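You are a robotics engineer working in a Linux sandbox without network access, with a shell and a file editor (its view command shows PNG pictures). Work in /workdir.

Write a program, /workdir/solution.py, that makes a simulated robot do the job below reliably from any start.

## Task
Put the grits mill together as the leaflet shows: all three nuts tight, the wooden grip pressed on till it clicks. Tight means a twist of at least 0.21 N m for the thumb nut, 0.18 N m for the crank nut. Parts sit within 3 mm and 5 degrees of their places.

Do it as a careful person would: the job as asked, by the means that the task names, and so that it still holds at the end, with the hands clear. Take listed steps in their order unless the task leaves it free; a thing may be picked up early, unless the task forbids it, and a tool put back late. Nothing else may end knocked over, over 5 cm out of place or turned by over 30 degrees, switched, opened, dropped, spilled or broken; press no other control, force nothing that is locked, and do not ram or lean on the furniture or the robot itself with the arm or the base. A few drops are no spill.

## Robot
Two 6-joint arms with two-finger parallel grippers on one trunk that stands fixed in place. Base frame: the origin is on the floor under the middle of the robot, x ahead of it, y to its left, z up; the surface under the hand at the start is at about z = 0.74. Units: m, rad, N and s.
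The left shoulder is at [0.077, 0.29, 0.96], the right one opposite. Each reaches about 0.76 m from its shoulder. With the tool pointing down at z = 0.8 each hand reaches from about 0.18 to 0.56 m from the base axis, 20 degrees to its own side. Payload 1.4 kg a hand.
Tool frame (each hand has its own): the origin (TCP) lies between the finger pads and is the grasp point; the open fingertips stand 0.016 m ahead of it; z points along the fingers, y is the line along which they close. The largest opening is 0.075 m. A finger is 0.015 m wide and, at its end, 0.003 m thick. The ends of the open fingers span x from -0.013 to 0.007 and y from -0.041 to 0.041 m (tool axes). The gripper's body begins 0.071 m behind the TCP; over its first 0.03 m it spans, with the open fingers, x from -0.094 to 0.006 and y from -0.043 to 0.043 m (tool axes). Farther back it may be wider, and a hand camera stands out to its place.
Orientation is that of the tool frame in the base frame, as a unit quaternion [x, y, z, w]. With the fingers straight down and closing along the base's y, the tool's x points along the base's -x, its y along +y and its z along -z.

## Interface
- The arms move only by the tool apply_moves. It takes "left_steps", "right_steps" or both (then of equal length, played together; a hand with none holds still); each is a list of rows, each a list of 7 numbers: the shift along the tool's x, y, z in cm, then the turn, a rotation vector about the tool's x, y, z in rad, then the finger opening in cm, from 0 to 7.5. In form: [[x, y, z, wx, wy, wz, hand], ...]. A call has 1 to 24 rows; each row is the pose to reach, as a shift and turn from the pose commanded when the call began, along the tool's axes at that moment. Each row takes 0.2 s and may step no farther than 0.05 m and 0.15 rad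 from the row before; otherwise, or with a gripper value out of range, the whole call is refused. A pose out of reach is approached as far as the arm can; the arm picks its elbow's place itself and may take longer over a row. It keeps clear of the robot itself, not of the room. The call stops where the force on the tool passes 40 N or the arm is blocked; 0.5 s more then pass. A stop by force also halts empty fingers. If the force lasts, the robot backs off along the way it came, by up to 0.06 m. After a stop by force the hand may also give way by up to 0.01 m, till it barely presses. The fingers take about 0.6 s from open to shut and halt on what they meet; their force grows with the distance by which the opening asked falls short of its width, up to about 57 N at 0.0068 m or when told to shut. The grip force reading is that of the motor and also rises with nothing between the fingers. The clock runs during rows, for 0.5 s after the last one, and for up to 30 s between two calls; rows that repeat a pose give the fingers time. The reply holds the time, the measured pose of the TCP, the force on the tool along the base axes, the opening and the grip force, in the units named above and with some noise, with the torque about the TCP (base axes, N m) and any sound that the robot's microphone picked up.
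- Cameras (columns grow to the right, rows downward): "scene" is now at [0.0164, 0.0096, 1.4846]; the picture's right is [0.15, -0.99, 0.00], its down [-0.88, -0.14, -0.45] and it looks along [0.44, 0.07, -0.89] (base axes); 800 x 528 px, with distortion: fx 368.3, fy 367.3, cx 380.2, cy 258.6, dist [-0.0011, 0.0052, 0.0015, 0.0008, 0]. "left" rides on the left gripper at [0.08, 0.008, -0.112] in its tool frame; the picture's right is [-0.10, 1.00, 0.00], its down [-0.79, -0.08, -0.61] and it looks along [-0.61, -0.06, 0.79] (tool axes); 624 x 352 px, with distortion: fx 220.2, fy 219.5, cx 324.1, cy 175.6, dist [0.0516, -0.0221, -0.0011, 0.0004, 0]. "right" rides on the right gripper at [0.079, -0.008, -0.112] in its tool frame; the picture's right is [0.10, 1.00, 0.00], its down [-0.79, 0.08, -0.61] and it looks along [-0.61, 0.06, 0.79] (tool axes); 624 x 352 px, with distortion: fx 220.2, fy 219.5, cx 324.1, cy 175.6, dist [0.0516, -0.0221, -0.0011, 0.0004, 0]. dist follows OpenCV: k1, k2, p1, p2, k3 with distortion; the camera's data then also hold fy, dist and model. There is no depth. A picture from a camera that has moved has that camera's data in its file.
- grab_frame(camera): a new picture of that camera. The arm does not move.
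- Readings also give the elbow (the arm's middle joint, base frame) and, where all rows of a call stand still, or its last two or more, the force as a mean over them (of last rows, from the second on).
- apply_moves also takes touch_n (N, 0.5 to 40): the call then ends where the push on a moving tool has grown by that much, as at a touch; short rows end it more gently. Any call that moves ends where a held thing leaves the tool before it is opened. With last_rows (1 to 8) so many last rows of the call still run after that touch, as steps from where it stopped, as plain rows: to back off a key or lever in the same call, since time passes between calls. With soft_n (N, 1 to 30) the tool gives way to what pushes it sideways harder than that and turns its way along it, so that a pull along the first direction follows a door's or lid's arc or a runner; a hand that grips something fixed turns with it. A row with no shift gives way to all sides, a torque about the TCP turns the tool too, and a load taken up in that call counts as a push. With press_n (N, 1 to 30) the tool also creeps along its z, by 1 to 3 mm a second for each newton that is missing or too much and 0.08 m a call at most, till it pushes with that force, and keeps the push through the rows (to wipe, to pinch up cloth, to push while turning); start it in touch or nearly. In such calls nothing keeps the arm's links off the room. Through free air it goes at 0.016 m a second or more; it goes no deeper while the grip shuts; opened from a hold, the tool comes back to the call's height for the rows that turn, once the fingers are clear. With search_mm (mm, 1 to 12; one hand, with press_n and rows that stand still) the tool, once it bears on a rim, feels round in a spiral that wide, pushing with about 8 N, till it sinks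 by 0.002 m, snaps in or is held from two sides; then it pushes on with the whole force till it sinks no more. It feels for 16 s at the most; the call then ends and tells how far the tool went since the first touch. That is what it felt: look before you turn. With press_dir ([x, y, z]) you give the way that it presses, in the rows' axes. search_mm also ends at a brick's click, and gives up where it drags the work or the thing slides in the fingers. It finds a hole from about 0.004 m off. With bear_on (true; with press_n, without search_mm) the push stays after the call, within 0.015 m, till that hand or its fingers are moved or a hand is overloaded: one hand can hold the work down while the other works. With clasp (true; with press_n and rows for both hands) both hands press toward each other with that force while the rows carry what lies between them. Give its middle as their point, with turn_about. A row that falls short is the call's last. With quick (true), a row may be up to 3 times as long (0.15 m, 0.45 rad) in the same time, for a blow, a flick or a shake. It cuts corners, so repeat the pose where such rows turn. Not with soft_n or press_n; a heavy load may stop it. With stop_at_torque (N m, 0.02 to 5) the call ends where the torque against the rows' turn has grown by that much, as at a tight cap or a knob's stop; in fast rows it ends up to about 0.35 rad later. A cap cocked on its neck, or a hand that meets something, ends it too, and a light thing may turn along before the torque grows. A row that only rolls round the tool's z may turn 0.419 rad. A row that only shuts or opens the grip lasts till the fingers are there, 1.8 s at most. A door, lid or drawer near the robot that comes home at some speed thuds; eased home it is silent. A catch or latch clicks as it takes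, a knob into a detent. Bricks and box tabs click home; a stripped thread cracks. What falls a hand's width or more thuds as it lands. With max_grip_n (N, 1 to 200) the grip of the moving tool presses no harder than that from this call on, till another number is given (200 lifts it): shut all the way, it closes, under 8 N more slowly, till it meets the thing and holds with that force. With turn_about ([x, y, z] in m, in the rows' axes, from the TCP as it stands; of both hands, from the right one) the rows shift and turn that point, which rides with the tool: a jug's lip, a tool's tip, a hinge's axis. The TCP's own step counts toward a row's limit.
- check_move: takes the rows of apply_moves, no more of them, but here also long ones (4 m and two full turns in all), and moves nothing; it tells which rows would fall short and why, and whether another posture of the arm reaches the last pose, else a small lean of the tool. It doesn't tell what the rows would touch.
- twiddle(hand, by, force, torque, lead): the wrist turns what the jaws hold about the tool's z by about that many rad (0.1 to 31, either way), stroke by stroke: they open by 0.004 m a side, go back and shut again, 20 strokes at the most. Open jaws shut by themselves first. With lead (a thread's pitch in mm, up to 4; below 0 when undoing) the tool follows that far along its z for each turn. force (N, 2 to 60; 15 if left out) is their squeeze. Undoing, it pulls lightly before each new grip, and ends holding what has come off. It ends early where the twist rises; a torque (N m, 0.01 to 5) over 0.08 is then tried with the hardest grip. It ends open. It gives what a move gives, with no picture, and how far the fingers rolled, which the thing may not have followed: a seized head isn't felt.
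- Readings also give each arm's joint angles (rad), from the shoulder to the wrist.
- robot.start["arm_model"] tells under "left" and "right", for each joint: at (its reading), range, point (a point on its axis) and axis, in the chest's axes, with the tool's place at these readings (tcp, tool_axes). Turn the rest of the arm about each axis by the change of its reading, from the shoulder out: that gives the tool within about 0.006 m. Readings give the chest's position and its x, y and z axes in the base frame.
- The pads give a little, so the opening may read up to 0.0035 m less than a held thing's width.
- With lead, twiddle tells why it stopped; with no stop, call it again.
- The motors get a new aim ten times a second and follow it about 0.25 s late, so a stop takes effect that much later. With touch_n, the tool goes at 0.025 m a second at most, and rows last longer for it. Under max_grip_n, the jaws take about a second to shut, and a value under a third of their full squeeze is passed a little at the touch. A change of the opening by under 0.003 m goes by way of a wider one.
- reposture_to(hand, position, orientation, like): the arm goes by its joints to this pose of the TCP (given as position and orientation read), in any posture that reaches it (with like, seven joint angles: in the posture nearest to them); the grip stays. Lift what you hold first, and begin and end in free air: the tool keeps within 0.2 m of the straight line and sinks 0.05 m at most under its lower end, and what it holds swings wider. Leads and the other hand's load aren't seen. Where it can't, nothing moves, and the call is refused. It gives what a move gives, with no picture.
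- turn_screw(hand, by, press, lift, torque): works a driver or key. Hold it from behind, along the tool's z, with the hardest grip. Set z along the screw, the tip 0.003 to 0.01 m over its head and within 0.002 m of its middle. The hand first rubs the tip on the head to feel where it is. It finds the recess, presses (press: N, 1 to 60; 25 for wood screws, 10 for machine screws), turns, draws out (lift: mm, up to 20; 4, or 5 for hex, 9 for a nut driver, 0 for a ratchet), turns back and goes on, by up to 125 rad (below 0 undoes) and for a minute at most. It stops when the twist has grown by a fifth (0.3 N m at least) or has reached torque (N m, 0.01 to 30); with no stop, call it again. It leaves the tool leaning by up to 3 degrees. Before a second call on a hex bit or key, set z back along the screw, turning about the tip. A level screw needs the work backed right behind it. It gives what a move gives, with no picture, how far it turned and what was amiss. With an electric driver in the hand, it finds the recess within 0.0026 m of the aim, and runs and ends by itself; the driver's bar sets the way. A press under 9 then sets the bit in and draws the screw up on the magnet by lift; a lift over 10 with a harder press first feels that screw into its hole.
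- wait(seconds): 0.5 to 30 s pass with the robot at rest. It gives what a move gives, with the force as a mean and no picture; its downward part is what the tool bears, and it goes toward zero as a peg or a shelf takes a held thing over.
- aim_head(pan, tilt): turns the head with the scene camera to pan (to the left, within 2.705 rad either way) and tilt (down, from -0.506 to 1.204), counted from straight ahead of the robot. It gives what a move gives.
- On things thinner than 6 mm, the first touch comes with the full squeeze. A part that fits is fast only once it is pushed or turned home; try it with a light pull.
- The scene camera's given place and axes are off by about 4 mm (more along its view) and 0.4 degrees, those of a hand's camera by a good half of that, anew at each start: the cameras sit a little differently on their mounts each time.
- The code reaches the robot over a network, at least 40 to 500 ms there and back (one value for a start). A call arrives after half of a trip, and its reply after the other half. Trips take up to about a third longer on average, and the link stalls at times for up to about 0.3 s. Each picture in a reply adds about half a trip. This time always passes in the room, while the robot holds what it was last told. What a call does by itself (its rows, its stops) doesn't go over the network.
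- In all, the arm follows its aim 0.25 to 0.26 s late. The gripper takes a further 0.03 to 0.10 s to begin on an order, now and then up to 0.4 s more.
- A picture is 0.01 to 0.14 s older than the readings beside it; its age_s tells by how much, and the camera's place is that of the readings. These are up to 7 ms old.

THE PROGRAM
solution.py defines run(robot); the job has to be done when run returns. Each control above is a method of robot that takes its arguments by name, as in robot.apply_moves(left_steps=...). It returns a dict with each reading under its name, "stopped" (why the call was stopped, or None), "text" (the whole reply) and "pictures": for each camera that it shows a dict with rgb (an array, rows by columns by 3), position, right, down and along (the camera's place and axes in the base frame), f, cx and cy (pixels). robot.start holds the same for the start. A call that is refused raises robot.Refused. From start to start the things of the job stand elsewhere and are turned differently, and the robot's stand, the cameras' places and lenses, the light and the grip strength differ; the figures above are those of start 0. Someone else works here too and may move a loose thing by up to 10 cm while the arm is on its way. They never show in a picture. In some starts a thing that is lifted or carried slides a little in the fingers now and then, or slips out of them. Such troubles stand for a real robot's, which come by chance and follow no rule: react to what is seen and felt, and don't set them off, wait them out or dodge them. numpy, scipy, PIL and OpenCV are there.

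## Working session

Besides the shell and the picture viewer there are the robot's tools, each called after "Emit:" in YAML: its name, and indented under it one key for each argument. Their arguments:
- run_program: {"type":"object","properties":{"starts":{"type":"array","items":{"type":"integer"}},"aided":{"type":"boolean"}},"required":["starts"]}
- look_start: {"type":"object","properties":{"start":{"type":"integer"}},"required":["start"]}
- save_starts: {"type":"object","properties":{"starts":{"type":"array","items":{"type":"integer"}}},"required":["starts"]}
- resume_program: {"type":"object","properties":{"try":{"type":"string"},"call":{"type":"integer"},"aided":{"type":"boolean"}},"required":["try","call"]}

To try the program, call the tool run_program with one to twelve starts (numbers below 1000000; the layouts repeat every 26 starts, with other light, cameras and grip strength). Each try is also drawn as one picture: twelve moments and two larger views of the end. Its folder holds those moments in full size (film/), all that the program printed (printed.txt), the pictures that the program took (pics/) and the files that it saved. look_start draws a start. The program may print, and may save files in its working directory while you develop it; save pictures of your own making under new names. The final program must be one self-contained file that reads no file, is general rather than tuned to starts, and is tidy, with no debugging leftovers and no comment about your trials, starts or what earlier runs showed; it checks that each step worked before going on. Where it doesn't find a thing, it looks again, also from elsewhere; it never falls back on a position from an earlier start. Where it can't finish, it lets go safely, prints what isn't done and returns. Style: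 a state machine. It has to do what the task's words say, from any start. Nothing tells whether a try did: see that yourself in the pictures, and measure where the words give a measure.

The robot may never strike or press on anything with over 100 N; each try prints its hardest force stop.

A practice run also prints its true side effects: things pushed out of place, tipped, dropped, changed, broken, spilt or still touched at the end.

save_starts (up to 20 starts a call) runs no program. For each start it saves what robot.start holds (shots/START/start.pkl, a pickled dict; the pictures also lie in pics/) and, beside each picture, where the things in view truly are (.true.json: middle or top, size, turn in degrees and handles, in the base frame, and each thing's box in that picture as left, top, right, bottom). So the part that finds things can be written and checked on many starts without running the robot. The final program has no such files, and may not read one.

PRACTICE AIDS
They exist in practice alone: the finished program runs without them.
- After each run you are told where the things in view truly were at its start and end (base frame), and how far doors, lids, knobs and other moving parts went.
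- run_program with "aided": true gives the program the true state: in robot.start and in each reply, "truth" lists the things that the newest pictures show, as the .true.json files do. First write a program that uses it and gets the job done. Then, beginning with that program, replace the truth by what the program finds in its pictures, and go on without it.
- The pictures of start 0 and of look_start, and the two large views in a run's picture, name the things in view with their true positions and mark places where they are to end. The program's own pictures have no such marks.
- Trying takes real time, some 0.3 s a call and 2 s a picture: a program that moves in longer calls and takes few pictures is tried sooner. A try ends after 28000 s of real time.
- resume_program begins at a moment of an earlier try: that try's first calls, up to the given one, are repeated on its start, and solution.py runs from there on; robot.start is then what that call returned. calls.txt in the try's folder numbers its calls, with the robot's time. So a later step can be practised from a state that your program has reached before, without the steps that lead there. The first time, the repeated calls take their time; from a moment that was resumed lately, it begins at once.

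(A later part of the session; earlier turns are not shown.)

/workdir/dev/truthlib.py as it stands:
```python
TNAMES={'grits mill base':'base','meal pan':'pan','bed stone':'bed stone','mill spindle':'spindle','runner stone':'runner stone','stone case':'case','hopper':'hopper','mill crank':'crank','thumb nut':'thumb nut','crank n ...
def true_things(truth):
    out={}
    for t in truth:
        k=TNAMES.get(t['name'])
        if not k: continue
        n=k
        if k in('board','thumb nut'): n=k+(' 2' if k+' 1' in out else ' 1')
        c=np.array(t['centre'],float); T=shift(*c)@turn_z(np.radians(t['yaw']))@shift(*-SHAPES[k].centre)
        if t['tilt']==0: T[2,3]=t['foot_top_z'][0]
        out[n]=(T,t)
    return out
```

```bash
cd /workdir/dev; cat src/45_eyes.py; cat rp.py
```

```text
# ---------------------------------------------------------------------------- finding things

Guess = namedtuple("Guess", "score pose spread doubt")
FLAT = (0.012, 0.012, 0.0007, 0.003, 0.003, 0.2)
UNEVEN = (0.012, 0.012, 0.002, 0.2, 0.2, 0.2)
UPRIGHT = (0.002, 0.002, 0.001, 0.02, 0.02, 0)
SWUNG = (0.0005, 0.0005, 0.0006, 0.015, 0.03, 0.06)
FINGERS = ["finger+", "finger-"]
PLAIN_ENOUGH = 0.85
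BORNE_OUT = 0.35
SWINGING = ["crank", "grip"]


class Eyes:
    """Takes pictures and brings the world into line with them."""

    def __init__(self, world):
        self.world, self.link, self.whites = world, world.link, {}

    def take_picture(self, camera):
        """A new picture, with the robot's hands masked."""
        world, estimate = self.world, self.world.estimate
        view = View(f"{camera} camera", self.link.picture(camera))
        if camera == "scene":
            estimate.put("head", None, view.given, [0.0003] * 3 + [0.001] * 3)
        else:
            self.link.joints[camera] = inverse(camera, view.given @ inv(world.mounts[camera]))
            hand, half = f"{camera} hand", self.link.reading[f"{camera}_grip_width"] / 2
            estimate.put(hand, camera, np.eye(4), [0.0006] * 3 + [0.003] * 3)
            for name, way in zip(FINGERS, (1, -1)):
                estimate.put(name, hand, shift(y=way * half), [0.0003] * 3 + [0] * 3)
            view.hide_behind([(SHAPES["palm"], inv(estimate.frame[view.camera]))])
        view.hide_behind([(SHAPES["stand"], self.seen(view, None))])
        for side in set(SIDES) - {camera}:
            balls = hand_balls(round(self.link.reading[f"{side}_grip_width"], 2))
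            view.hide_balls(apply(self.seen(view, side), balls[:, :3]), balls[:, 3] + 0.012)
        view.white = self.whites.get(view.camera, self.whites.get("scene camera", view.white))
        return view

    def seen(self, view, name):
        """A thing's pose in the camera's frame."""
        return inv(self.world.pose(view.camera)) @ self.world.pose(name)

    def in_view(self, view, names):
        return [name for name in names
                if view.shows(apply(self.seen(view, name), shape_of(name).points[::7])).any()]

    def masked(self, view, names):
        """The same picture, less what the named things cover."""
        view = copy.copy(view)
        items = [(shape_of(name), self.seen(view, name)) for name in self.in_view(view, names)]
        if items:
            view.hide_behind(items)
        return view

    def clear_for(self, view, names):
        """The same picture, less what covers the named things."""
        return self.masked(view, [name for name in self.world.things if name not in names + BOARDS])

    def balance_white(self, view, points):
        """Take the brightest of some points on the boards or the table as white."""
        points = apply(inv(self.world.pose(view.camera)), points)
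        tones = view.sample(view.tones, view.project(points[view.shows(points)]))
        if len(tones) > 200:
            bright = tones[np.argsort(tones[:, 2])[int(0.7 * len(tones)):int(0.92 * len(tones))]]
            view.white = self.whites[view.camera] = np.median(bright, axis=0)
            view.colour_maps.clear()

    def find_table(self, view):
        points = apply(inv(self.world.pose(view.camera)), at_height(GRID, TABLE))
        wood = view.sample(view.likeness("wood"), view.project(points)) * view.shows(points)
        cells = cv2.morphologyEx((cv2.blur(wood, (3, 3)) > 0.4).astype(np.uint8), cv2.MORPH_OPEN,
                                 np.ones((3, 3)))
        _, labels, stats, _ = cv2.connectedComponentsWithStats(cells)
        cells *= (stats[:, cv2.CC_STAT_AREA] > 1500)[labels]
        if cells.mean() < 0.15:
            raise Setback("the table is not to be seen")
        self.world.table = Table(cv2.morphologyEx(cells, cv2.MORPH_CLOSE, np.ones((1, 45)),
                                                  borderValue=0) | cells)

    @staticmethod
    def scores(estimate, view, names):
        """How well the edges and colours of a picture bear out each thing; None if it hardly shows."""
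        scores = {}
        for name, outline in zip(names, estimate.outlines(view, names)):
            borne, total = view.support(outline)
            scores[name] = borne / (total + 2) if total > 5 else None
        return scores

    def colour_spots(self, view, name, near):
        """The places on the table with the most of a thing's colour."""
        world, shape = self.world, shape_of(name)
        points = apply(inv(world.pose(view.camera)),
                       at_height(GRID, TABLE + 0.005 + min(shape.centre[2], 0.025)))
        like = view.sample(view.likeness(shape.colour), view.project(points))
        like *= view.shows(points) & world.table.bears(GRID)
        coarse = max(1, int(shape.radius / CELL / 12))
        like = cv2.blur(like, (coarse, coarse))[::coarse, ::coarse]
        spots, size = GRID[::coarse, ::coarse], 0.55 * max(shape.radius, 0.012) / CELL / coarse
        blob = sum(weight * cv2.GaussianBlur(like, (0, 0), blur, borderType=cv2.BORDER_CONSTANT)
                   for weight, blur in ((1, size), (-0.7, 2 * size)))
        peaks = (blob > 0.02) & (blob == cv2.dilate(blob, np.ones((9, 9))))
        peaks &= self.is_open(name, spots, near)
        simple = len(part_of(name).rests) == 1 and not part_of(name).period
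        return spots[peaks][np.argsort(-blob[peaks])[:14 if simple else 5]]

    def is_open(self, name, spots, near):
        """Whether a thing may be at each spot: close enough, and not where another one is."""
        world, possible = self.world, np.ones(spots.shape[:-1], bool)
        if near is not None:
            possible &= norm(spots - near[:2], axis=-1) < 0.16
        for other in world.things:
            rivals = kind_of(name) == kind_of(other) or (name in LEAFLET and other in LEAFLET)
            if other != name and rivals and other not in world.held.values():
                room = max(shape_of(other).radius * (0.3 if other == "crank" else 0.55), 0.015)
                possible &= norm(spots - world.middle(other)[:2], axis=-1) > room
        return possible

    def ways_to_lie(self, name, spot):
        """The turns in which a thing may lie at a spot, each with its spread and doubt."""
        part, downhill = part_of(name), self.world.downhill(name, spot, 0.012)
        leans = [0] + [share * part.leans for share in (0.05, 0.45, 0.85)] * bool(downhill.any())
        for rest, lean in product(part.rests, sorted(set(leans))):
            leaning = from_twist(np.r_[0, 0, 0, lean * np.cross((0, 0, 1), downhill)])
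            period = part.period or 2 * PI * (abs(np.sin(rest)) > 0.1)
            for yaw in around(max(1, round(period / (0.26 if part.period else 0.52))), period):
                yield (leaning @ turn_z(yaw) @ turn_x(rest), UNEVEN if lean else FLAT,
                       0.02 * bool(lean) + 0.01 * lean + 0.06 * bool(rest) + 0.001 * rest)

    def rough_guess(self, view, name, spot, turn, spread, doubt):
        world, shape = self.world, shape_of(name)
        camera = world.pose(view.camera)
        pose = world.resting(name, turn, spot)
        middle = apply(inv(camera) @ pose, shape.centre)
        reach = min(int((0.4 * shape.radius + 0.008) * view.focal[0] / norm(middle)), 90) + 1
        offset, score = view.best_shift(shape, inv(camera) @ pose, reach)
        ray = camera[:3, :3] @ view.ray(view.project(middle) + offset)
        for _ in range(2):
            drop = apply(pose, shape.centre)[2] - camera[2, 3]
            pose = world.resting(name, turn, camera[:3, 3] + ray * drop / min(ray[2], -0.1))
        return Guess(score * view.fullness(shape, inv(camera) @ pose) - doubt, pose, spread, doubt)

    def refined(self, view, name, guess):
        trial, shape = Estimate(), shape_of(name)
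        trial.put(view.camera, None, self.world.pose(view.camera), [0.001] * 3 + [0.004] * 3)
        put_thing(trial, name, None, guess.pose, guess.spread)
        size = shape.radius / norm((guess.pose - trial.pose(view.camera))[:3, 3]) * view.focal[0]
        trial.fit(view, [name], [width for width in COARSE if width < max(size / 6, 2)] + [0.7])
        pose = trial.pose(name)
        seen = inv(trial.pose(view.camera)) @ pose
        score = (1.3 * (self.scores(trial, view, [name])[name] or 0)
                 + 0.7 * view.colour_match(shape, seen, 0)[0, 0])
        if guess.spread is UNEVEN:
            score -= 40 * np.clip(self.world.hovering(name, pose) - 0.002, 0, 0.004)
        return guess._replace(score=score * view.fullness(shape, seen) - guess.doubt, pose=pose)

    def misses(self, view, name):
        """Whether a thing's place is in plain sight, and the thing does not show there."""
        view = self.clear_for(view, [name])
        guess = Guess(0, self.world.pose(name), (0.002, 0.002, 0.001, 0.02, 0.02, 0.02), 0)
        share = view.fullness(shape_of(name), self.seen(view, name))
        return share > 0.6 and self.refined(view, name, guess).score < 0.85 * PLAIN_ENOUGH * share

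    def recognise(self, view, name, near=None, likely=()):
        """Look for a thing, at its likely poses and wherever its colour shows."""
        world = self.world
        view, guesses = self.clear_for(view, [name]), []
        for spot in self.colour_spots(view, name, near):
            rough = [self.rough_guess(view, name, spot, *way)
                     for way in self.ways_to_lie(name, spot)]
            rough.sort(key=lambda guess: -guess.score)
            best_of_kind = {guess.doubt: guess for guess in reversed(rough[3:])}
            guesses += rough[:3] + list(best_of_kind.values())
        top = max([guess.score for guess in guesses], default=0)
        guesses = [guess for guess in guesses if guess.score > top - 0.3]
        guesses = [self.refined(view, name, guess) for guess in [*guesses, *likely]]
        guesses = [guess for guess in guesses
                   if world.table.bears(apply(guess.pose, shape_of(name).centre)[:2])]
        best = max(guesses, key=lambda guess: guess.score, default=None)
        if best is None or best.score < PLAIN_ENOUGH:
            return False
        pose = best.pose
        if best.spread is FLAT:
            pose = world.resting(name, levelled(pose) if tilt_of(pose) < 0.1 else pose)
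        if name in world.mill and abs(wrap(yaw_of(pose) - yaw_of(world.pose(name)))) > PI / 2:
            pose = pose @ turn_z(PI)
        if name == "crank nut" and self.is_reversed(view, pose):
            pose = pose @ shift(z=shape_of(name).height) @ turn_x(PI)
        world.put(name, None, pose, best.spread)
        world.estimate.fit(view, [name], FINE[1:])
        if name in LEAFLET:
            world.settle(name)
        return True

    def is_reversed(self, view, pose):
        """Whether the crank nut's dark hole shows where its cap should, or the other way round."""
        seen = inv(self.world.pose(view.camera)) @ pose
        facing_away = unit(seen[:3, 3]) @ seen[:3, 2]
        rings = [circle(radius, 0.016 * (facing_away < 0)) for radius in (0.002, 0.008)]
        middle, rim = view.sample(view.tones, view.project(apply(seen, rings)))[..., 2]
        hole = np.median(middle) < np.quantile(rim, 0.35) - 0.13
        return abs(facing_away) > 0.5 and norm(seen[:3, 3]) < 0.35 and hole != (facing_away > 0)

    def fit(self, view, names, widths=COARSE):
        """Fit those of the named things that the picture bears out; gives their scores."""
        world = self.world
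        view = self.clear_for(view, names)
        names, doubtful = self.in_view(view, names), {}
        while names:
            trial = world.estimate.fork()
            trial.fit(view, names, widths)
            scores = self.scores(trial, view, names)
            poor = {name: score for name, score in scores.items()
                    if score is not None and score < BORNE_OUT}
            if not poor:
                world.estimate = trial
                return scores | doubtful
            doubtful |= poor
            names = [name for name in names if name not in poor]
        return doubtful

    def follow(self, view, name, spread, axes=np.eye(4), turns=(0,)):
        """Catch up with a thing that may have jumped; gives its score."""
        view, before = self.clear_for(view, [name]), self.world.estimate
        best = self.scores(before, view, [name])[name] or 0
        for turn in turns:
            trial = before.fork()
            trial.frame[name] = trial.frame[name] @ turn_z(turn)
            trial.loosen(name, spread, axes)
            trial.shift_onto(view, name, 25)
            trial.fit(view, [name], COARSE[2:])
            score = self.scores(trial, view, [name])[name] or 0
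            if score > best + 0.07 * (self.world.estimate is before):
                self.world.estimate, best = trial, score
        return best

    def find_crank(self, view):
        """Find which way the crank has swung and how it droops; gives its and the grip's scores."""
        world, shape = self.world, SHAPES["crank"]
        names = [name for name in SWINGING if name in world.mill]
        view, to_camera = self.clear_for(view, names), self.seen(view, None)
        poses = [world.seat("crank") @ turn_z(yaw) @ turn_y(droop)
                 for yaw in yaw_of(world.off_seat("crank")) + around(72) for droop in (0, DROOP)]

        def merit(pose):
            seen = to_camera @ pose
            return view.best_shift(shape, seen, 4)[1] * view.fullness(shape, seen)

        def fitted(pose):
            trial = world.estimate.fork()
            put_thing(trial, "crank", "spindle", pose, SWUNG, pose)
            trial.fit(view, names, COARSE[2:])
            scores, seen = self.scores(trial, view, names), to_camera @ trial.pose("crank")
            score = 1.3 * (scores["crank"] or 0) + 0.7 * view.colour_match(shape, seen, 0)[0, 0]
            return score * view.fullness(shape, seen), trial, scores

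        in_sight = view.fullness(shape, to_camera @ poses[0])
        trials = [fitted(pose) for pose in poses[:2]]
        if max(trial[0] for trial in trials) < 1.1 * max(in_sight, 0.6):
            others = map(fitted, sorted(poses[2:], key=merit)[-3:])
            trials += [trial for trial in others if trial[0] > PLAIN_ENOUGH]
        score, estimate, scores = max(trials, key=lambda trial: trial[0])
        if score < 0.85 * PLAIN_ENOUGH * max(in_sight, 0.5):
            return dict.fromkeys(names, 0.0 if in_sight > 0.6 else None)
        world.estimate = estimate
        return scores

    def look(self, camera, also=()):
        """Take a picture with a hand and place it by the boards, the mill and the fingers."""
        world = self.world
        view = self.take_picture(camera)
        fixed = [name for name in world.mill if name not in SWINGING]
        names = [name for name in world.things
                 if name in [*BOARDS, *fixed, world.held.get(camera), *also]] + FINGERS
        if view.camera not in self.whites:
            world.estimate.fit(view, FINGERS, COARSE[2:])
            world.estimate.shift_onto(self.masked(view, FINGERS), "base", 45)
        view.scores = self.fit(view, names, COARSE[2 * (view.camera in self.whites):])
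        if view.camera not in self.whites:
            self.balance_white(view, np.vstack([apply(world.pose(name), shape_of(name).cloud(0.01))
                                                for name in BOARDS]))
        view = self.masked(view, FINGERS)
        if "crank" in world.mill and self.in_view(view, ["hopper", "crank"]):
            view.scores |= self.find_crank(view)
        return view
"""Replay a logged run offline from a checkpoint, with the current code."""
import sys,pickle,gzip,io; sys.path[:0]=['/workdir/dev']
from core import *
import core
exec(open('/workdir/dev/truthlib.py').read())
np.set_printoptions(suppress=True,linewidth=200,precision=3)
class Halt(Exception): pass
Grasp.__new__.__defaults__=(0,)
class Replay:
    class Refused(Exception): pass
    def __init__(s,run):
        s.log=pickle.load(open(f'/workdir/runs/{run}/log.pkl','rb')); s.cks=pickle.load(open(f'/workdir/runs/{run}/cks.pkl','rb')); s.off=min(s.cks); s.halt=1e9
    def get(s,n):
        e=dict(s.log[n-s.off][2])
        if 'pictures' in e: e['pictures']={a:dict(p,rgb=cv2.imdecode(p['rgb'],1)) for a,p in e['pictures'].items()}
        return e
    def truth(s,n,name): return [t for t in s.log[n-s.off][2].get('truth') or [] if TNAMES.get(t['name'])==kind_of(name)]
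    def grab_frame(s,camera):
        if s.n>=s.halt: raise Halt
        s.n+=1
        while s.log[s.n-s.off][0]!='grab_frame': s.link.note(s.get(s.n)); s.n+=1
        return s.get(s.n)
    def __getattr__(s,c):
        def f(**k):
            if s.n>=s.halt: raise Halt
            if s.log[s.n+1-s.off][0]=='grab_frame': return dict(s.link.reading,stopped=None)
            s.n+=1; return s.get(s.n)
        return f
    def job(s,n):
        k=max(c for c in s.cks if c<=n)
        class U(pickle.Unpickler):
            def persistent_load(u,key): return s if key=='ROBOT' else eval(key,vars(core))
        s.n,j=U(io.BytesIO(gzip.decompress(s.cks[k]))).load(); s.link=j.link; return j
    def upto(s,n):
        """job just before processing picture n -> (job, view)"""
        j=s.job(n-1); f=Eyes.take_picture; box=[]
        def g(e,c):
            v=f(e,c)
            if s.n>=n: box.append(v); raise Halt
            return v
        Eyes.take_picture=g
        try:
            while 1: j.step()
        except Halt: pass
        finally: Eyes.take_picture=f
        return j,box[0]
def overlay(job,view,names,scale=1,cover=True):
    im=cv2.resize(view.image.clip(0,255).astype(np.uint8),None,fx=scale,fy=scale,interpolation=cv2.INTER_CUBIC)
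    if cover: m=cv2.resize(view.cover,im.shape[1::-1],interpolation=0)<9; im[m]=im[m]*[.7,.7,1]
    for o in job.world.estimate.outlines(view,names) if names else []:
        for p in o.pixels: cv2.circle(im,tuple(int(round(x)) for x in (p+.5)*scale-.5),0,(0,255,0),-1)
    return im
def save(im,f='/workdir/v/a.png'): cv2.imwrite(f,im[...,::-1])
def why(j,v,name,near=None,top=3):
    G=[]; f=Eyes.refined
    def g(e,view,n,guess):
        r=f(e,view,n,guess); G.append(r); return r
    Eyes.refined=g
    try: ok=j.recognise(v,name,near)
    finally: Eyes.refined=f
    seen=[]
    for x in sorted(G,key=lambda x:-x.score):
        d=f"{(apply(x.pose,shape_of(name).centre)*100).round().astype(int)}T{round(np.degrees(tilt_of(x.pose))/10)*10}"
        if d not in [s[0] for s in seen]: seen.append((d,x.score))
    print(name,ok,' '.join(f'{d}:{s:.2f}' for d,s in seen[:top]))
def crop(j,v,point,half,scale,names=()):
    p=v.project(apply(inv(j.world.pose(v.camera)),point)); im=overlay(j,v,list(names),scale)
    return cv2.getRectSubPix(im,(2*half*scale,)*2,tuple(map(float,p*scale)))
def placed(j,v):
    names=[n for n in j.world.things if n in [*BOARDS,*j.world.mill]]+FINGERS
    v.scores=j.eyes.fit(v,names,COARSE[2:]); return j.eyes.masked(v,FINGERS)
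def scenes(r): return [i+r.off for i,(c,k,e) in enumerate(r.log) if c=='grab_frame' and k['camera']=='scene']
```

```bash
cd /workdir/dev; cat src/50_arm.py src/60_plan.py
```

```text
# ---------------------------------------------------------------------------- moving an arm

STIFFNESS = np.array([80, 80, 80, 10, 10, 10.0])
SHOULDER_LIFT = np.array([0, -1.0, 0, 0, 0, 0])
PAD = np.array([-0.0015, 0, 0.007])     # the point between the fingers that takes a part
LINE_OF_SIGHT = np.linspace((0.07, 0, -0.096, 0.022), (0.025, 0, -0.022, 0.012), 7)


def eased(count):
    """Shares of a way for about count full steps, with a soft start and end."""
    steps = np.r_[0.5, np.ones(max(int(count), 0)), 0.6, 0.25]
    return np.cumsum(steps) / steps.sum()


class Arm:
    """One arm. Poses are true ones, and the commands lead the joints by their friction."""

    def __init__(self, side, world):
        self.side, self.world, self.link = side, world, world.link
        self.aim, self.opening = forward(side, self.joints)[0], 0.05
        self.lag = np.zeros(6)          # how far the joints fell short in the last nudges
        spot = shoulder(side) + (0.115, 0.11 * SIDES[side], 0.08)
        self.rest = inverse(side, pointing_down(spot, bearing(side, spot), 0.25))

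    @property
    def joints(self):
        return self.link.joints[self.side]

    @property
    def pose(self):
        return self.world.pose(f"{self.side} hand")

    @property
    def held(self):
        return self.world.held.get(self.side)

    @property
    def grasp(self):
        """The tool's pose in the frame of the part that it holds."""
        return inv(self.world.estimate.frame[self.held])

    def reads(self, what):
        return np.asarray(self.link.reading[f"{self.side}_{what}"])

    def solve(self, poses):
        """The joint readings at which the tool truly has these poses."""
        estimate = self.world.estimate
        foot, hand = (inv(estimate.frame[f"{self.side} {node}"]) for node in ("foot", "hand"))
        return inverse(self.side, foot @ poses @ hand) - estimate.joint_errors[self.side]

    def reachable(self, pose):
        """A pose, leant about the fingers as little as it takes to come within reach."""
        axis = turn_z(bearing(self.side, pose[:3, 3]))[:3, 1] @ pose[:3, :3]
        for lean in sorted(np.linspace(-0.4, 0.4, 81), key=abs):
            leant = pose @ from_twist(np.r_[0, 0, 0, lean * axis])
            if slack(self.solve(leant)) > 0.02:
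                return leant
        return pose

    def lead(self, joints, way, force):
        """How far the command must lie from the joints to move them one way and exert a force."""
        far = (UPPER_ARM * np.sin(joints[1]) - 0.35
               + FOREARM * np.sin(joints[1] + joints[2] - ELBOW_BEND))
        up = np.array([0.005, 0.018 + 0.045 * far, 0.010, 0.011, 0.011, 0.009])
        down = np.array([0.005, 0.025 + 0.06 * far, 0.018, 0.011, 0.011, 0.009])
        loads = [(PAD, force * np.ones(3))]
        if self.held:
            loads.append((apply(inv(self.grasp), shape_of(self.held).centre),
                          (0, 0, part_of(self.held).weight)))
        tool = forward(self.side, joints)[0]
        torque = sum(push @ point_rates(self.side, joints, apply(tool, at)) for at, push in loads)
        return (up - down) / 2 + way * (up + down) / 2 + torque / STIFFNESS + self.lag

    def send(self, commands, **options):
        """Command poses as they are read; tells whether a stop on torque ended the move."""
        rows, haste = [self.aim], 3 if options.get("quick") else 1
        for command in commands:
            last = rows[-1]
            step = to_twist(inv(last) @ command)
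            count = int(max(norm(step[:3]) / 0.048, norm(step[3:]) / 0.145) / haste) + 1
            rows += [last @ from_twist(step * (k + 1) / count) for k in range(count)]
        for first in range(1, len(rows), 21):
            batch = rows[first:first + 21]
            twists = [to_twist(inv(self.aim) @ row) for row in batch]
            options[f"{self.side}_steps"] = [
                np.r_[100 * twist[:3], twist[3:], 100 * self.opening].tolist() for twist in twists]
            reply = self.link.call("apply_moves", **options)
            self.aim = batch[-1]
            trouble = reply["stopped"] or ("out of reach" in reply["text"] and "out of reach")
            if trouble:
                self.link.adrift.update(SIDES)
                if "stop_at_torque" in options and "torque" in trouble:
                    return True
                raise Setback(f"the {self.side} arm stopped: {trouble}")
        return False

    def play(self, postures, force=0.0, **options):
        """Go through joint postures, one to a row."""
        if slack(np.array(postures)).min() < min(0, slack(self.joints) - 0.03):
            raise Setback(f"the {self.side} arm does not reach that far")
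        if self.side in self.link.adrift:
            self.aim = forward(self.side, self.joints + self.lead(self.joints, 0, 0))[0]
            self.link.call("reposture_to", hand=self.side, position=self.aim[:3, 3].tolist(),
                           orientation=Rotation.from_matrix(self.aim[:3, :3]).as_quat().tolist(),
                           like=self.reads("joint angles").tolist())
            self.link.adrift.remove(self.side)
        last, way, commands = self.joints, np.zeros(6), []
        for joints in postures:
            moves = np.abs(joints - last) > 0.0015
            way, last = np.where(moves, np.sign(joints - last), way), np.where(moves, joints, last)
            led = np.clip(joints + self.lead(joints, way, force), JOINT_LOW + 0.015, JOINT_HIGH - 0.015)
            commands.append(forward(self.side, led)[0])
        return self.send(commands + commands[-1:], **options)

    def slide(self, pose, speed=0.015, force=0.0):
        """Go straight to a pose, by about speed metres a row."""
        start, self.lag = self.pose, np.zeros(6)
        twist = to_twist(inv(start) @ self.reachable(pose))
        shares = eased(max(norm(twist[:3]) / speed, norm(twist[3:]) / 0.1))
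        self.play(self.solve(np.array([start @ from_twist(twist * k) for k in shares])), force)

    def reach(self, pose):
        """Go gently to a pose and make up for a miss; tells whether the hand got there."""
        self.slide(pose, 0.008)
        miss = (pose - self.pose)[:3, 3]
        if norm(miss) > 0.003:
            self.slide(shift(*miss / 2) @ pose)
        return norm((pose - self.pose)[:3, 3]) < 0.005

    def descend(self, pose):
        """Go down to a pose in short legs; tells whether nothing held the hand up."""
        start = self.pose
        twist = to_twist(inv(start) @ pose)
        legs = int(norm(twist[:3]) / 0.02) + 1
        for leg in range(legs):
            stop = start @ from_twist(twist * (leg + 1) / legs)
            self.slide(stop, 0.008)
            if self.pose[2, 3] > stop[2, 3] + 0.006:
                return False
        return True

    def haul(self, way):
        """Draw a heavy thing along, easing its weight and pulling harder where the hand lags."""
        start, pull = self.pose, 9.0
        legs = int(norm(way) / 0.025) + 1
        for leg in range(1, legs + 3):
            stop = shift(*way * min(leg / legs, 1)) @ start
            self.slide(stop, 0.008, pull * unit(way) + (0, 0, 5))
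            behind = (stop - self.pose)[:3, 3] @ unit(way)
            pull = np.clip(pull + 150 * behind, 0, 20)
            if leg >= legs and behind < 0.008:
                break

    def turn(self, pose, centre, angles, **options):
        """Swing a pose through angles about the vertical through centre."""
        return self.play(self.solve(np.array([spin(centre, angle) @ pose for angle in angles])),
                         **options)

    def relax(self):
        self.play([self.joints])

    def nudge(self, point, miss):
        """Move a point that rides with the tool by a small x, y and yaw, by the wrist alone."""
        rates = np.r_[point_rates(self.side, self.joints, point)[:2, 3:],
                      0.1 * forward(self.side, self.joints)[1][5:, 3:]]
        step = np.linalg.solve(rates.T @ rates + 0.0003 * np.eye(3), rates.T @ (miss * (1, 1, 0.1)))
        goal, wrist = self.joints + np.r_[0, 0, 0, step], np.repeat([0, 1], 3)
        self.play([goal - run_up * wrist for run_up in (0.012, 0.012, 0.006, 0)])
        self.lag = np.clip(self.lag + 0.8 * (goal - self.joints) * wrist, -0.02, 0.02)

    def set_fingers(self, opening):
        self.opening = opening
        self.send([self.aim] * 2)

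    def is_empty(self):
        return self.reads("grip_width") < 0.0007

    def grips(self, width):
        return width - 0.0045 < self.reads("grip_width") < width + 0.003 and not self.is_empty()

    def gaps(self, poses, balls, obstacles):
        """The free room round each ball at each pose; the arm's own upper part counts too."""
        centres = np.swapaxes(poses[..., :3, :3] @ balls[:, :3].T + poses[..., :3, 3:], -1, -2)
        swing, lift = np.moveaxis(self.solve(poses)[..., None, :2], -1, 0)
        upper_arm = np.stack([np.sin(lift) * np.cos(swing),
                              np.sin(lift) * np.sin(swing) * -SIDES[self.side], np.cos(lift)], -1)
        offsets = centres - shoulder(self.side)
        along = np.clip((offsets * upper_arm).sum(-1, keepdims=True), 0, UPPER_ARM)
        own = norm(offsets - along * upper_arm, axis=-1) - 0.06
        return np.minimum(own, obstacles.distance(centres)) - balls[:, 3]

    def strain(self, poses):
        """A cost for how hard poses are to reach."""
        joints = self.solve(poses)
        spare = slack(joints)
        cost = (4 * np.maximum(0.4 - spare, 0) + 0.15 * np.abs(joints[..., 5])
                + 0.3 * np.abs(joints[..., 4] - PI / 2))
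        return np.where(spare < 0.08, np.inf, cost)

    def crowding(self, poses, balls, obstacles):
        """A cost for how little room there is round the hand at poses."""
        needed = np.clip(0.4 * balls[:, 3], 0.0006, 0.006)
        gaps = self.gaps(poses, balls, obstacles)
        room, close = (gaps / needed).min(-1), np.clip(1 - gaps / 0.008, 0, 1).sum(-1)
        sight = self.gaps(poses, LINE_OF_SIGHT, obstacles).min(-1)
        cost = 0.4 * np.maximum(3 - room, 0) + 0.08 * close + 1.5 * (sight < 0)
        return np.where(room < 1, np.inf, cost)

    def balls(self):
        """The room that the hand and its load take up."""
        balls = hand_balls(round(max(self.opening, float(self.reads("grip_width"))), 3))
        if self.held:
            points = apply(inv(self.grasp), shape_of(self.held).cloud(0.01))
            balls = np.vstack([balls, at_height(points, 0.002)])
        return balls

    def travel(self, goal):
        """Go to a joint posture, over whatever is in the way."""
        estimate, balls = self.world.estimate, self.balls()
        obstacles = self.world.obstacles(hands=[estimate.pose(side) for side in SIDES
                                                if side != self.side])
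        foot, errors = estimate.frame[f"{self.side} foot"], estimate.joint_errors[self.side]
        best, widest = None, -np.inf
        for first, second in sorted(product((0, 0.12, 0.25, 0.4, 0.6, 0.85), repeat=2), key=sum):
            corners = np.array([self.joints, self.joints + first * SHOULDER_LIFT,
                                goal + second * SHOULDER_LIFT, goal])
            tools = np.array([foot @ forward(self.side, joints + errors)[0]
                              for joints in self.along(corners, 0.05)])
            gaps = self.gaps(tools, balls, obstacles).min(1)
            from_ends = [gaps[end] - 0.002 + 0.2 * norm(tools[:, :3, 3] - tools[end, :3, 3], axis=1)
                         for end in (0, -1)]
            spare = (gaps - np.minimum(np.minimum(*from_ends), 0.025)).min()
            if spare > widest:
                best, widest = corners, spare
            if spare >= 0:
                break
        self.play(self.along(best, 0.1))
        estimate.loosen(self.side, (0.001, 0.0015, 0.0015, 0.002, 0.002, 0.002))

    @staticmethod
    def along(corners, pace):
        lengths = norm(np.diff(corners, axis=0) * (1.2, 1.4, 1, 0.7, 0.8, 0.8), axis=1) + 1e-6
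        marks = np.r_[0, np.cumsum(lengths)]
        stops = eased(marks[-1] / pace) * marks[-1]
        return np.array([np.interp(stops, marks, column) for column in corners.T]).T

    def go(self, pose):
        self.travel(self.solve(self.reachable(pose)))

    def park(self):
        if np.abs(self.joints - self.rest).max() > 0.1:
            self.travel(self.rest)
            self.link.adrift.add(self.side)

    def viewpoint(self, point, distance, aside=0.0):
        """A free pose with the fingers aimed at a point, and how awkward it is."""
        choices = np.array(list(product(np.linspace(-1.8, 1.8, 13), np.linspace(-0.3, 1.1, 8),
                                        (0, 0.04, 0.08))))
        poses = np.array([pointing_down(point, bearing(self.side, point) + yaw, pitch)
                          @ shift(z=-distance - more) for yaw, pitch, more in choices])
        cost = np.abs(choices - (aside, 0.1, 0)) @ (0.4, 1, 10)
        sight = (poses @ self.world.mounts[self.side])[:, :3, 3] - point
        cost += 2 * (point[0] + sight[:, 0] / np.maximum(sight[:, 2], 0.01) * (STAND_TOP - point[2])
                     < STAND_FRONT + 0.01)
        cost[slack(self.solve(poses)) < 0.08] = np.inf
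        obstacles = self.world.obstacles()
        for index in np.argsort(cost)[:np.isfinite(cost).sum()]:
            if self.gaps(poses[index], self.balls(), obstacles).min() > 0.02:
                return poses[index], cost[index]
        return None, np.inf

# ---------------------------------------------------------------------------- planning

APPROACH, RISE = 0.045, 0.05
EASY_PITCH = 0.26           # the lean of the tool that puts the wrist straight over the fingers
YAWS = around(24)
YAW_STEP = YAWS[1]
LONGEST_STROKE = 11         # in steps of yaw
REGRASP_COST = 3.0
CRAMPED_GAP, CRAMPED_LIFTS = 0.008, (0, 0.003, 0.0055, 0.0075)

Grasp = namedtuple("Grasp", "pose width opening dislike")
Move = namedtuple("Move", "arm grasp turn target final")
Station = namedtuple("Station", "poses costs")
Stroke = namedtuple("Stroke", "arm grasp angle cost")


def grasp_at(hold, turn, pitch, gap, lift=0.0, dislike=0.0):
    """The tool's pose in a part's frame, with the fingertips equally deep at any pitch."""
    lift += 0.0071 * (np.cos(pitch) - 1) + max(0.0068 * np.sin(pitch), -0.004 * np.sin(pitch))
    return Grasp(hold.frame @ pointing_down((0, 0, lift), turn, pitch) @ shift(*-PAD),
                 hold.width, hold.width + gap, dislike + abs(pitch - EASY_PITCH))


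@cache
def grasps_of(name, cramped=False):
    """The grasps at which only the pads meet a part; cramped ones are narrow and shallow."""
    part, tree = part_of(name), cKDTree(shape_of(name).cloud(0.002))
    gap, lifts = (CRAMPED_GAP, CRAMPED_LIFTS) if cramped else (part.gap, [0])

    def room(grasp, opening):
        balls = hand_balls(opening)
        return (tree.query(apply(grasp.pose, balls[:, :3]))[0] - balls[:, 3]).min()

    grasps = [grasp_at(hold, turn, EASY_PITCH + step, gap, lift,
                       150 * lift + 0.8 * (hold is not part.holds[0]))
              for hold, lift in product(part.holds, lifts) for turn in around(hold.turns)
              for step in (np.arange(-1.2, 0.9, 0.12) if hold.frame[2, 2] ** 2 > 0.5
                           else np.arange(-0.6, 0.3, 0.2))]
    return [grasp for grasp in grasps
            if room(grasp, grasp.opening) > 0.001 and room(grasp, grasp.width) > -0.002]


def own_turns(name):
    """The turns about its own axis that leave a part as it was."""
    period = part_of(name).period
    return np.array([turn_z(yaw) for yaw in (around(round(2 * PI / period)) if period else YAWS)])


class Planner:
    """Chooses hands, grasps and places."""

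    def __init__(self, world, arms):
        self.world, self.arms = world, arms

    def station(self, grasps, poses, obstacles, rise=RISE):
        """What it costs to take or leave a part, by arm, grasp and pose of the part."""
        tools = poses @ np.array([grasp.pose for grasp in grasps])[:, None]
        dislike = np.array([[grasp.dislike] for grasp in grasps])
        balls = hand_balls(grasps[0].opening)
        downward = (tools[..., 2, 2] < -0.4) & (np.abs(tools[..., 2, 1]) < 0.5)
        tools, costs = tools[downward], np.full((len(self.arms), *downward.shape), np.inf)
        for arm, table in zip(self.arms, costs):
            cost = np.max([arm.strain(stop) for stop in
                           (tools, tools @ shift(z=-APPROACH), shift(z=rise) @ tools)], axis=0)
            reached = np.isfinite(cost)
            cost[reached] += arm.crowding(tools[reached], balls, obstacles)
            table[downward] = cost + np.abs(tools[:, 2, 1])
        return Station(poses, costs + dislike)

    def at_seat(self, name, grasps, obstacles):
        """The station in the mill. Nuts and hexagons need room there for a sixth of a turn."""
        part = part_of(name)
        turns = own_turns(name) if part.period == PI else np.array([turn_z(yaw) for yaw in YAWS])
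        poses, costs = self.station(grasps, self.world.seat(name) @ turns, obstacles,
                                    part.clear - part.seat)
        if part.tight or part.gates[-1].keyed:
            costs = np.max([np.roll(costs, step, -1) for step in range(5)], axis=0)
        slant = np.array([[tilt_of(grasp.pose @ turn_x(PI))] for grasp in grasps])
        return Station(poses, costs + 8 * bool(part.tight) * np.maximum(slant - 0.4, 0))

    def on_ground(self, name, grasps, spots, rests, obstacles):
        """Pairs of stations: to leave a part on the ground, perhaps askew, and to take it again."""
        world, part = self.world, part_of(name)
        tilts = (0, 0.2, -0.2) if len(part.rests) > 1 and not part.period else (0,)
        for spot, rest in product(spots, rests):
            period = part.period or 2 * PI * (abs(np.sin(rest)) > 0.1)
            for yaw in around(max(1, round(period / 0.8)), period):
                pose, turns = world.resting(name, turn_z(yaw) @ turn_x(rest), spot), own_turns(name)
                poses = np.array([world.resting(name, pose @ turn @ turn_y(tilt), spot)
                                  for tilt in tilts for turn in turns])
                costs = self.station(grasps, poses, obstacles).costs
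                yield (Station(poses, costs + 4 * np.repeat(np.abs(tilts), len(turns))),
                       Station(poses[:len(turns)], costs[..., :len(turns)]))

    def next_move(self, name, lane=None):
        """The first move on a part's way into the mill, or out of the base's lane if one is given.

        A part that can only be had with a cramped grasp is first moved into the open.
        """
        world, part = self.world, part_of(name)
        obstacles, spots = world.obstacles(without=[name]), self.free_spots(name, lane)
        for cramped in (False, True):
            grasps, relays = grasps_of(name, cramped), []
            start = self.station(grasps, world.pose(name) @ own_turns(name), obstacles)
            if np.isinf(start.costs.min()):
                continue
            seat = None if cramped or lane is not None else self.at_seat(name, grasps, obstacles)
            for count, rests, enough in ((0, (), 2 + REGRASP_COST), (6, part.rests[:1], np.inf),
                                         (3, part.rests[1:], np.inf)):
                relays += self.on_ground(name, grasps, spots[:count], rests, obstacles)
                cost, station = self.route(start, relays, seat)
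                if cost < enough:
                    both = start.costs.min(-1) + station.costs.min(-1)
                    arm, grasp = np.unravel_index(both.argmin(), both.shape)
                    return Move(self.arms[arm], grasps[grasp],
                                own_turns(name)[start.costs[arm, grasp].argmin()],
                                station.poses[station.costs[arm, grasp].argmin()], station is seat)
        raise Setback(f"no grasp brings the {name} on")

    @staticmethod
    def route(start, relays, seat):
        """The cost and the first station of the cheapest way to the seat, or else to the ground."""
        stations = [leave for leave, _ in relays] + ([seat] if seat else [])
        if not stations:
            return np.inf, None
        leave = np.array([station.costs.min(-1).ravel() for station in stations])
        take = np.array([station.costs.min(-1).ravel()
                         for station in [start] + [take for _, take in relays]])
        steps, onward = (take[:, None] + leave).min(-1), np.zeros(len(stations))
        if seat:
            onward[:-1] = np.inf
            for _ in range(3):
                onward[:-1] = REGRASP_COST + (steps[1:] + onward).min(1)
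        totals = steps[0] + onward
        return totals.min(), stations[totals.argmin()]

    def lane_distance(self, points, lanes):
        """How close the base comes to points when it is drawn along each lane."""
        base = self.world.pose("base")
        moves = np.linspace(0, 1, 7)[:, None, None] * np.asarray(lanes)[..., None, None, :]
        local = (points[:, :2] - base[:2, 3] - moves) @ base[:2, :2]
        return norm(np.maximum(np.abs(local) - (0.078, 0.05), 0), axis=-1).min(-2) - 0.022

    def free_spots(self, name, lane=None):
        """Spots with level ground and room for a part, the handiest first."""
        world, radius = self.world, max(shape_of(name).radius, shape_of(name).height / 2)
        spots = GRID[::3, ::3].reshape(-1, 2)
        others = np.vstack([apply(world.pose(other), shape_of(other).cloud(0.01))[:, :2]
                            for other in world.things if other not in [name, *BOARDS]])
        room = np.minimum(cKDTree(others).query(spots)[0], world.table.inset(spots)) - radius
        if lane is not None:
            room = np.minimum(room, self.lane_distance(spots, lane) - radius - 0.03)
        rings = at_height(spots, TABLE)[:, None] + circle(radius + 0.012, 0, 12)
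        reach = np.array([norm(spots - shoulder(side)[:2], axis=1) for side in SIDES])
        cost = (np.maximum(reach.max(0), 0.5) + 2 * np.abs(reach.min(0) - 0.36)
                - 4 * np.minimum(room, 0.08))
        cost[(room < 0.02) | (np.ptp(world.ground(name, rings), axis=1) > 0)] = np.inf
        chosen = []
        while np.isfinite(cost.min()) and len(chosen) < 6:
            chosen.append(spots[cost.argmin()])
            cost[norm(spots - chosen[-1], axis=1) < 0.07] = np.inf
        return chosen

    def in_lane(self, lanes):
        """For each loose part, whether it is in the way of the base along each lane."""
        world = self.world
        return {name: self.lane_distance(apply(world.pose(name), shape_of(name).cloud(0.02)),
                                         lanes).min(-1) < 0.02 for name in world.loose()}

    def lane(self):
        """The shift that brings the base within good reach of both arms; None if it is there."""
        world, base = self.world, self.world.pose("base")
        lanes = np.array([(0, 0), *product(np.arange(-0.3, 0.05, 0.01), np.arange(-0.1, 0.1, 0.01))])
        reach = np.sort([norm(base[:2, 3] + lanes - shoulder(side)[:2], axis=1) for side in SIDES], 0)
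        beyond = np.maximum(reach.T - (0.39, 0.49), 0)
        if beyond[0].max() < 0.03:
            return None
        corners = apply(base, oblong(-100, 100, 72, 22, 0) / 1000)[:, :2]
        cost = (5 * beyond.sum(1) + norm(lanes, axis=1) + 0.02 * sum(self.in_lane(lanes).values())
                + 50 * np.maximum(0.012 - world.table.inset(corners + lanes[:, None]).min(1), 0))
        for board in BOARDS:
            room = self.lane_distance(apply(world.pose(board), SHAPES["board"].points[::9]), lanes)
            cost += 50 * np.maximum(min(0.015, room[0].min()) - room.min(1), 0)
        best = lanes[cost.argmin()]
        return best if norm(best) > 0.035 and cost.min() < cost[0] - 0.08 else None

    def shove(self, name, grasps, way):
        """The move that takes a thing a level way, or as much of it as one grasp can."""
        pose, obstacles = self.world.pose(name), self.world.obstacles(without=[name])
        for share in (1, 0.5, 0.25):
            poses = np.array([shift(*way * share * k) @ pose for k in (0, 0.33, 0.67, 1)])
            costs = self.station(grasps, poses, obstacles, 0).costs.max(-1)
            if np.isfinite(costs.min()):
                arm, grasp = np.unravel_index(costs.argmin(), costs.shape)
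                return Move(self.arms[arm], grasps[grasp], np.eye(4), poses[-1], False)
        raise Setback(f"no hand has room to move the {name}")

    def stroke(self, name, grasps, angle, arms, hands=()):
        """The grasp that turns a part in the mill by as much of an angle as can be."""
        pose, obstacles = self.world.pose(name), self.world.obstacles([name], hands)
        angles = np.linspace(0, angle, int(abs(angle) / YAW_STEP) + 2)
        tools = (np.array([pose @ turn_z(step) for step in angles])
                 @ np.array([grasp.pose for grasp in grasps])[:, None])
        balls, strokes = hand_balls(grasps[0].opening), []
        for arm in arms:
            costs = np.maximum(arm.strain(tools), arm.strain(tools @ shift(z=-APPROACH)))
            reached = np.isfinite(costs)
            costs[reached] += arm.crowding(tools[reached], balls, obstacles)
            costs = np.maximum.accumulate(costs, 1) + 4 * np.log(angle / (angles + 1e-3 * angle))
            strokes += [Stroke(arm, grasp, angles[1 + cost[1:].argmin()],
                               cost[1:].min() + 3 * grasp.dislike)
                        for grasp, cost in zip(grasps, costs)]
        best = min(strokes, key=lambda stroke: stroke.cost)
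        if np.isinf(best.cost):
            raise Setback(f"no hand has room to turn the {name}")
        return best

    def nut_stroke(self, name, arms, hands=(), steps=LONGEST_STROKE):
        grasps = [grasp_at(part_of(name).holds[0], yaw, EASY_PITCH + step, part_of(name).gap)
                  for yaw in YAWS for step in (0, -0.15, 0.2)]
        return self.stroke(name, grasps, -steps * YAW_STEP, arms, hands)

    def crank_hold(self):
        """How to hold the crank's pin clear of the hand on the nut, after turning it by an angle."""
        world, turner = self.world, self.nut_stroke("crank nut", self.arms)
        arm = next(arm for arm in self.arms if arm is not turner.arm)
        obstacles = world.obstacles(["crank"], [
            world.pose("crank nut") @ turn_z(share * turner.angle) @ turner.grasp.pose
            for share in np.linspace(0.15, 0.85, 5)])
        grasps = [grasp_at(CRANK_PIN, PI + turn, pitch, 0.02) for turn in np.linspace(-1.2, 1.2, 9)
                  for pitch in (0.7, 0.9, 1.1, 1.3)]
        tools = (np.array([world.pose("crank") @ turn_z(yaw) for yaw in YAWS])
                 @ np.array([grasp.pose for grasp in grasps])[:, None])
        costs = np.maximum(arm.strain(tools), arm.strain(tools @ shift(z=-APPROACH)))
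        costs += 2 * arm.crowding(tools, hand_balls(0.03), obstacles)
        costs += 0.8 * (YAWS > 0) + 0.1 * np.abs(wrap(YAWS))
        if np.isinf(costs.min()):
            raise Setback("no hand has room to hold the crank")
        grasp, yaw = np.unravel_index(costs.argmin(), costs.shape)
        return Stroke(arm, grasps[grasp], wrap(YAWS[yaw]), costs.min())
```

```bash
cd /workdir/dev; cat src/65_skills.py
```

```text
# ---------------------------------------------------------------------------- handwork

PLAINEST_FIRST = ["case", "runner stone", "hopper", "pan", "bed stone", "crank", "thumb nut 1",
                  "thumb nut 2", "grip", "crank nut", "spindle"]
LARGE_PARTS = ["base", "pan", "runner stone", "case", "hopper"]
LEANT = np.array([0, 0, 0, 0.012, 0.012, 0])
IN_HAND = np.array([0.002, 0.0005, 0.0015, 0.015, 0.04, 0.015])
SLID = (0.005, 0.0005, 0.005, 0.03, 0.2, 0.06)
SHOVED = (0.01, 0.01, 0, 0, 0, 0.1)
UNCHECKED = (0.001, 0.001, 0.004, 0.03, 0.03, 0.05)
SEATED = (0.0007, 0.0007, 0.0005, 0.007, 0.007, 0.02)
HOVER, DIP, SUNK = 0.005, 0.007, 0.0035
OFFSETS = np.vstack([(0, 0, 0), circle(0.0015, 0, 6), circle(0.003, 0, 8)])[:, :2]
KEY_STEP, KEY_STEPS = 0.15, 7
FIRST_TURN, TRIAL_PULL = 0.7, 0.012
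SIDEWAYS = (0.0, 0.7, -0.7)


class Worker:
    """The looks and moves that the steps of the job are made of."""

    def __init__(self, robot):
        self.link = Link(robot)
        self.world = World(self.link)
        self.eyes = Eyes(self.world)
        self.arms = [Arm(side, self.world) for side in SIDES]
        self.planner = Planner(self.world, self.arms)
        self.name, self.arm = "base", self.arms[0]      # the part and the arm at work
        self.holder = None                              # the arm that holds the crank still
        self.width = 0.0                                # the width of what was last taken

    @property
    def part(self):
        return part_of(self.name)

    def use(self, arm):
        """Work with one arm, or with none; the idle ones get out of the way."""
        for other in sorted(self.arms, key=lambda other: other is not self.arm):
            if other not in (arm, self.holder):
                other.park()
        self.arm = arm or self.arm

    def overlook(self):
        """Look from above for every loose part that is not where it was."""
        world = self.world
        self.use(None)
        view = self.eyes.take_picture("scene")
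        names = ["base"] + [name for name in PLAINEST_FIRST if name not in world.mill]
        stale = [name for name in names if name in world.things and self.eyes.misses(view, name)]
        stale += world.mill[1:] * ("base" in stale)
        world.things = [name for name in world.things if name not in stale]
        for name in names:
            if name not in world.things and not self.recognise(view, name) and name in stale:
                world.things.append(name)
            world.things += [name for name in world.mill if name not in world.things]

    def recognise(self, view, name, near=None):
        """Look for a part on the ground, where it last was, and the spindle in its socket."""
        world = self.world
        likely = [Guess(0, world.pose(name), UNEVEN, 0.03)] if name in world.things else []
        if name == "spindle":
            likely += [Guess(0, world.pose(board) @ turn_z(yaw) @ shift(*SOCKET), UPRIGHT, -0.25)
                       for board, yaw in product(BOARDS, (0, PI))]
        found = self.eyes.recognise(view, name, near, likely)
        if found and name == "spindle" and tilt_of(world.pose(name)) < 0.2:
            if norm(world.off_seat(name)[:2, 3]) > 0.1:
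                world.put("socket", None, levelled(world.pose(name)), 0)
        return found

    def look_at(self, point, distance, arms, aside=0.0):
        """Take a picture of a point with the handier arm; None if none can."""
        choices = [(*arm.viewpoint(point, distance, aside), arm) for arm in arms]
        pose, _, arm = min(choices, key=lambda choice: choice[1]
                           + 2 * norm(point - shoulder(choice[2].side)))
        if pose is None:
            return None
        self.use(arm)
        arm.opening = 0.06
        arm.go(pose)
        return self.eyes.look(arm.side)

    def look_at_mill(self):
        """Take a picture from where the hand is, and make sure of the mill and the load."""
        world, arm = self.world, self.arm
        if arm.held:
            self.check_grip()
            world.estimate.loosen(arm.held, 0.3 * IN_HAND, arm.grasp @ shift(*PAD))
        if "spindle" in world.mill:
            world.estimate.loosen("spindle", LEANT * (1 if "crank" in world.mill else 0.25), BEARING)
        view = self.eyes.look(arm.side)
        scores = [view.scores[name] for name in LARGE_PARTS
                  if name in world.mill and view.scores.get(name) is not None]
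        if max(scores, default=1) < BORNE_OUT:
            if self.eyes.follow(view, "base", SHOVED, turns=(0, 0.2, -0.2)) < BORNE_OUT + 0.15:
                raise Setback("the base is not where it was")
        if view.scores.get("crank") == 0:
            raise Setback("the crank is not where it was")
        if arm.held and self.eyes.follow(view, arm.held, SLID, arm.grasp @ shift(*PAD)) < BORNE_OUT:
            raise Setback("it sits oddly in the fingers")
        return view

    def take_hold(self, name, arm, grasp):
        """Come up to a part, look at it once more and close the fingers on it."""
        world = self.world
        self.use(arm)
        arm.opening = grasp.opening
        arm.go(world.pose(name) @ grasp.pose @ shift(z=-APPROACH))
        if name in world.mill:
            self.look_at_mill()
        elif self.eyes.misses(self.eyes.look(arm.side, [name]), name):
            raise Setback("it is not where it was")
        else:
            world.settle(name)
        goal = world.pose(name) @ grasp.pose
        arm.slide(goal @ shift(z=-0.02))
        if not arm.reach(goal):
            raise Setback("the fingers met something")
        self.width = grasp.width
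        self.close()

    def close(self):
        self.arm.set_fingers(0)
        self.check_grip()

    def check_grip(self):
        if not self.arm.grips(self.width):
            raise Setback("the fingers do not have it")

    def release(self, arm):
        """Let go and draw the fingers back."""
        self.world.held.pop(arm.side, None)
        if arm.opening == 0:
            if not arm.is_empty():
                arm.relax()
            arm.set_fingers(min(float(arm.reads("grip_width")) + 0.015, 0.075))
        arm.slide(arm.pose @ shift(z=-APPROACH))

    def way_out(self, pose):
        """How far the part must rise from a pose to be free."""
        if self.part.host not in self.world.mill:
            return RISE
        off = (inv(self.world.seat(self.name)) @ pose)[:3, 3]
        return max(RISE, (self.part.clear - self.part.seat - off[2]) * (norm(off[:2]) < 0.05))

    def over_seat(self, height, turn=0.0):
        """The tool's pose that holds the part square over its seat, at a height."""
        yaw = yaw_of(self.world.off_seat(self.name)) + turn + self.yaw_miss()
        return (self.world.seat(self.name) @ shift(z=height - self.part.seat) @ turn_z(yaw)
                @ self.arm.grasp)

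    def yaw_miss(self):
        """The turn that brings the case's ears over the studs."""
        return -wrap(yaw_of(self.world.off_seat("case")), PI) if self.name == "case" else 0.0

    def lower(self, height):
        """Let the part down to a height, and free it where it catches."""
        for _ in range(3):
            if (self.arm.descend(self.over_seat(height))
                    or self.world.height(self.name) < self.part.seat + 0.006):
                return
            self.pass_gate(Gate(self.world.height(self.name)))
        raise Setback("it jams on its way down")

    def pass_gate(self, gate):
        """Set the part down on a tight spot, shifted or turned anew each time, till it sinks in."""
        world, arm, name = self.world, self.arm, self.name
        unshifted = KEY_STEPS * gate.keyed
        for attempt in range(unshifted + len(OFFSETS)):
            if world.height(name) < gate.height + HOVER / 2:
                arm.slide(self.over_seat(gate.height + HOVER))
            if attempt and gate.keyed:
                turn = -KEY_STEP * (-1) ** ((attempt - 1) // KEY_STEPS)
                arm.slide(self.over_seat(gate.height + HOVER, turn))
            self.look_at_mill()
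            off = world.off_seat(name)
            if tilt_of(off) > 0.03 or norm(off[:2, 3]) > 0.005:
                arm.slide(self.over_seat(gate.height + HOVER))
            pressed = self.land(gate, OFFSETS[max(attempt - unshifted, 0)])
            if self.takes_thread(gate, pressed) if self.part.tight else self.sinks_in(gate, pressed):
                return
        raise Setback("it does not go on")

    def takes_thread(self, gate, pressed):
        """Turn a nut a little and try it with a light pull; one that comes away is turned back."""
        world, arm, name = self.world, self.arm, self.name
        arm.turn(pressed, world.pose(name)[:3, 3], -FIRST_TURN * eased(5))
        low = world.height(name)
        arm.slide(shift(z=TRIAL_PULL) @ arm.pose, 0.006)
        if world.height(name) < low + 0.45 * TRIAL_PULL:
            arm.relax()
            return True
        arm.slide(self.over_seat(gate.height + HOVER, FIRST_TURN))
        return False

    def sinks_in(self, gate, pressed):
        """Wiggle a part that has not sunk in yet; tells whether it has then."""
        world, name = self.world, self.name
        if world.height(name) > gate.height - SUNK:
            self.arm.turn(pressed, world.pose(name)[:3, 3],
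                          (0.03 if name == "case" else 0.08) * np.array([1, 1, 0, -1, -1, 0]))
        if gate.keyed and world.height(name) < gate.height - SUNK:
            self.arm.slide(self.over_seat(gate.height - 2 * DIP), 0.004)
            return world.height(name) < gate.height - 2 * SUNK
        return world.height(name) < gate.height - SUNK

    def land(self, gate, offset):
        """Line the part up by the wrist and let it down by the shoulder; gives the aim."""
        world, arm = self.world, self.arm
        target = apply(world.seat(self.name), (*offset, gate.height + gate.mouth - self.part.seat))
        for tries_left in (3, 2, 1, 0):
            mouth = apply(world.pose(self.name), (0, 0, gate.mouth))
            rate = point_rates(arm.side, arm.joints, mouth)[:, 1]
            angle = (target - mouth)[2] / rate[2]
            miss = np.r_[(target - mouth - rate * angle)[:2], self.yaw_miss()]
            if norm(miss * (1, 1, 0.07)) < 0.0006 or not tries_left:
                break
            arm.nudge(mouth, miss)
        angle -= DIP / rate[2]
        pressed = shift(*rate * angle) @ arm.pose
        arm.play([arm.joints - SHOULDER_LIFT * angle * share for share in eased(2)])
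        return pressed

    def wring(self, start, centre, friction):
        """Turn a nut on till it is well tight or proves to run free; gives the greatest twist."""
        arm, tight, twist = self.arm, self.part.tight, 0.0
        for done, more in ((0, 0.55), (0.55, 0.35), (0.9, 0.3)):
            arm.turn(start, centre, -done - more * eased(more / 0.06), force=(0, 0, -1))
            twist = max(twist, arm.reads("torque")[2] - friction)
            if not 0.5 * tight < twist < 2 * tight:
                break
        return twist

    def mount(self, name, rise, spread):
        """Count a part as in the mill, so far above its seat."""
        world = self.world
        pose = world.seat(name) @ shift(z=rise) @ turn_z(yaw_of(world.off_seat(name)))
        world.put(name, part_of(name).host, pose, spread, pose)
        if name not in world.mill:
            world.mill.append(name)
```

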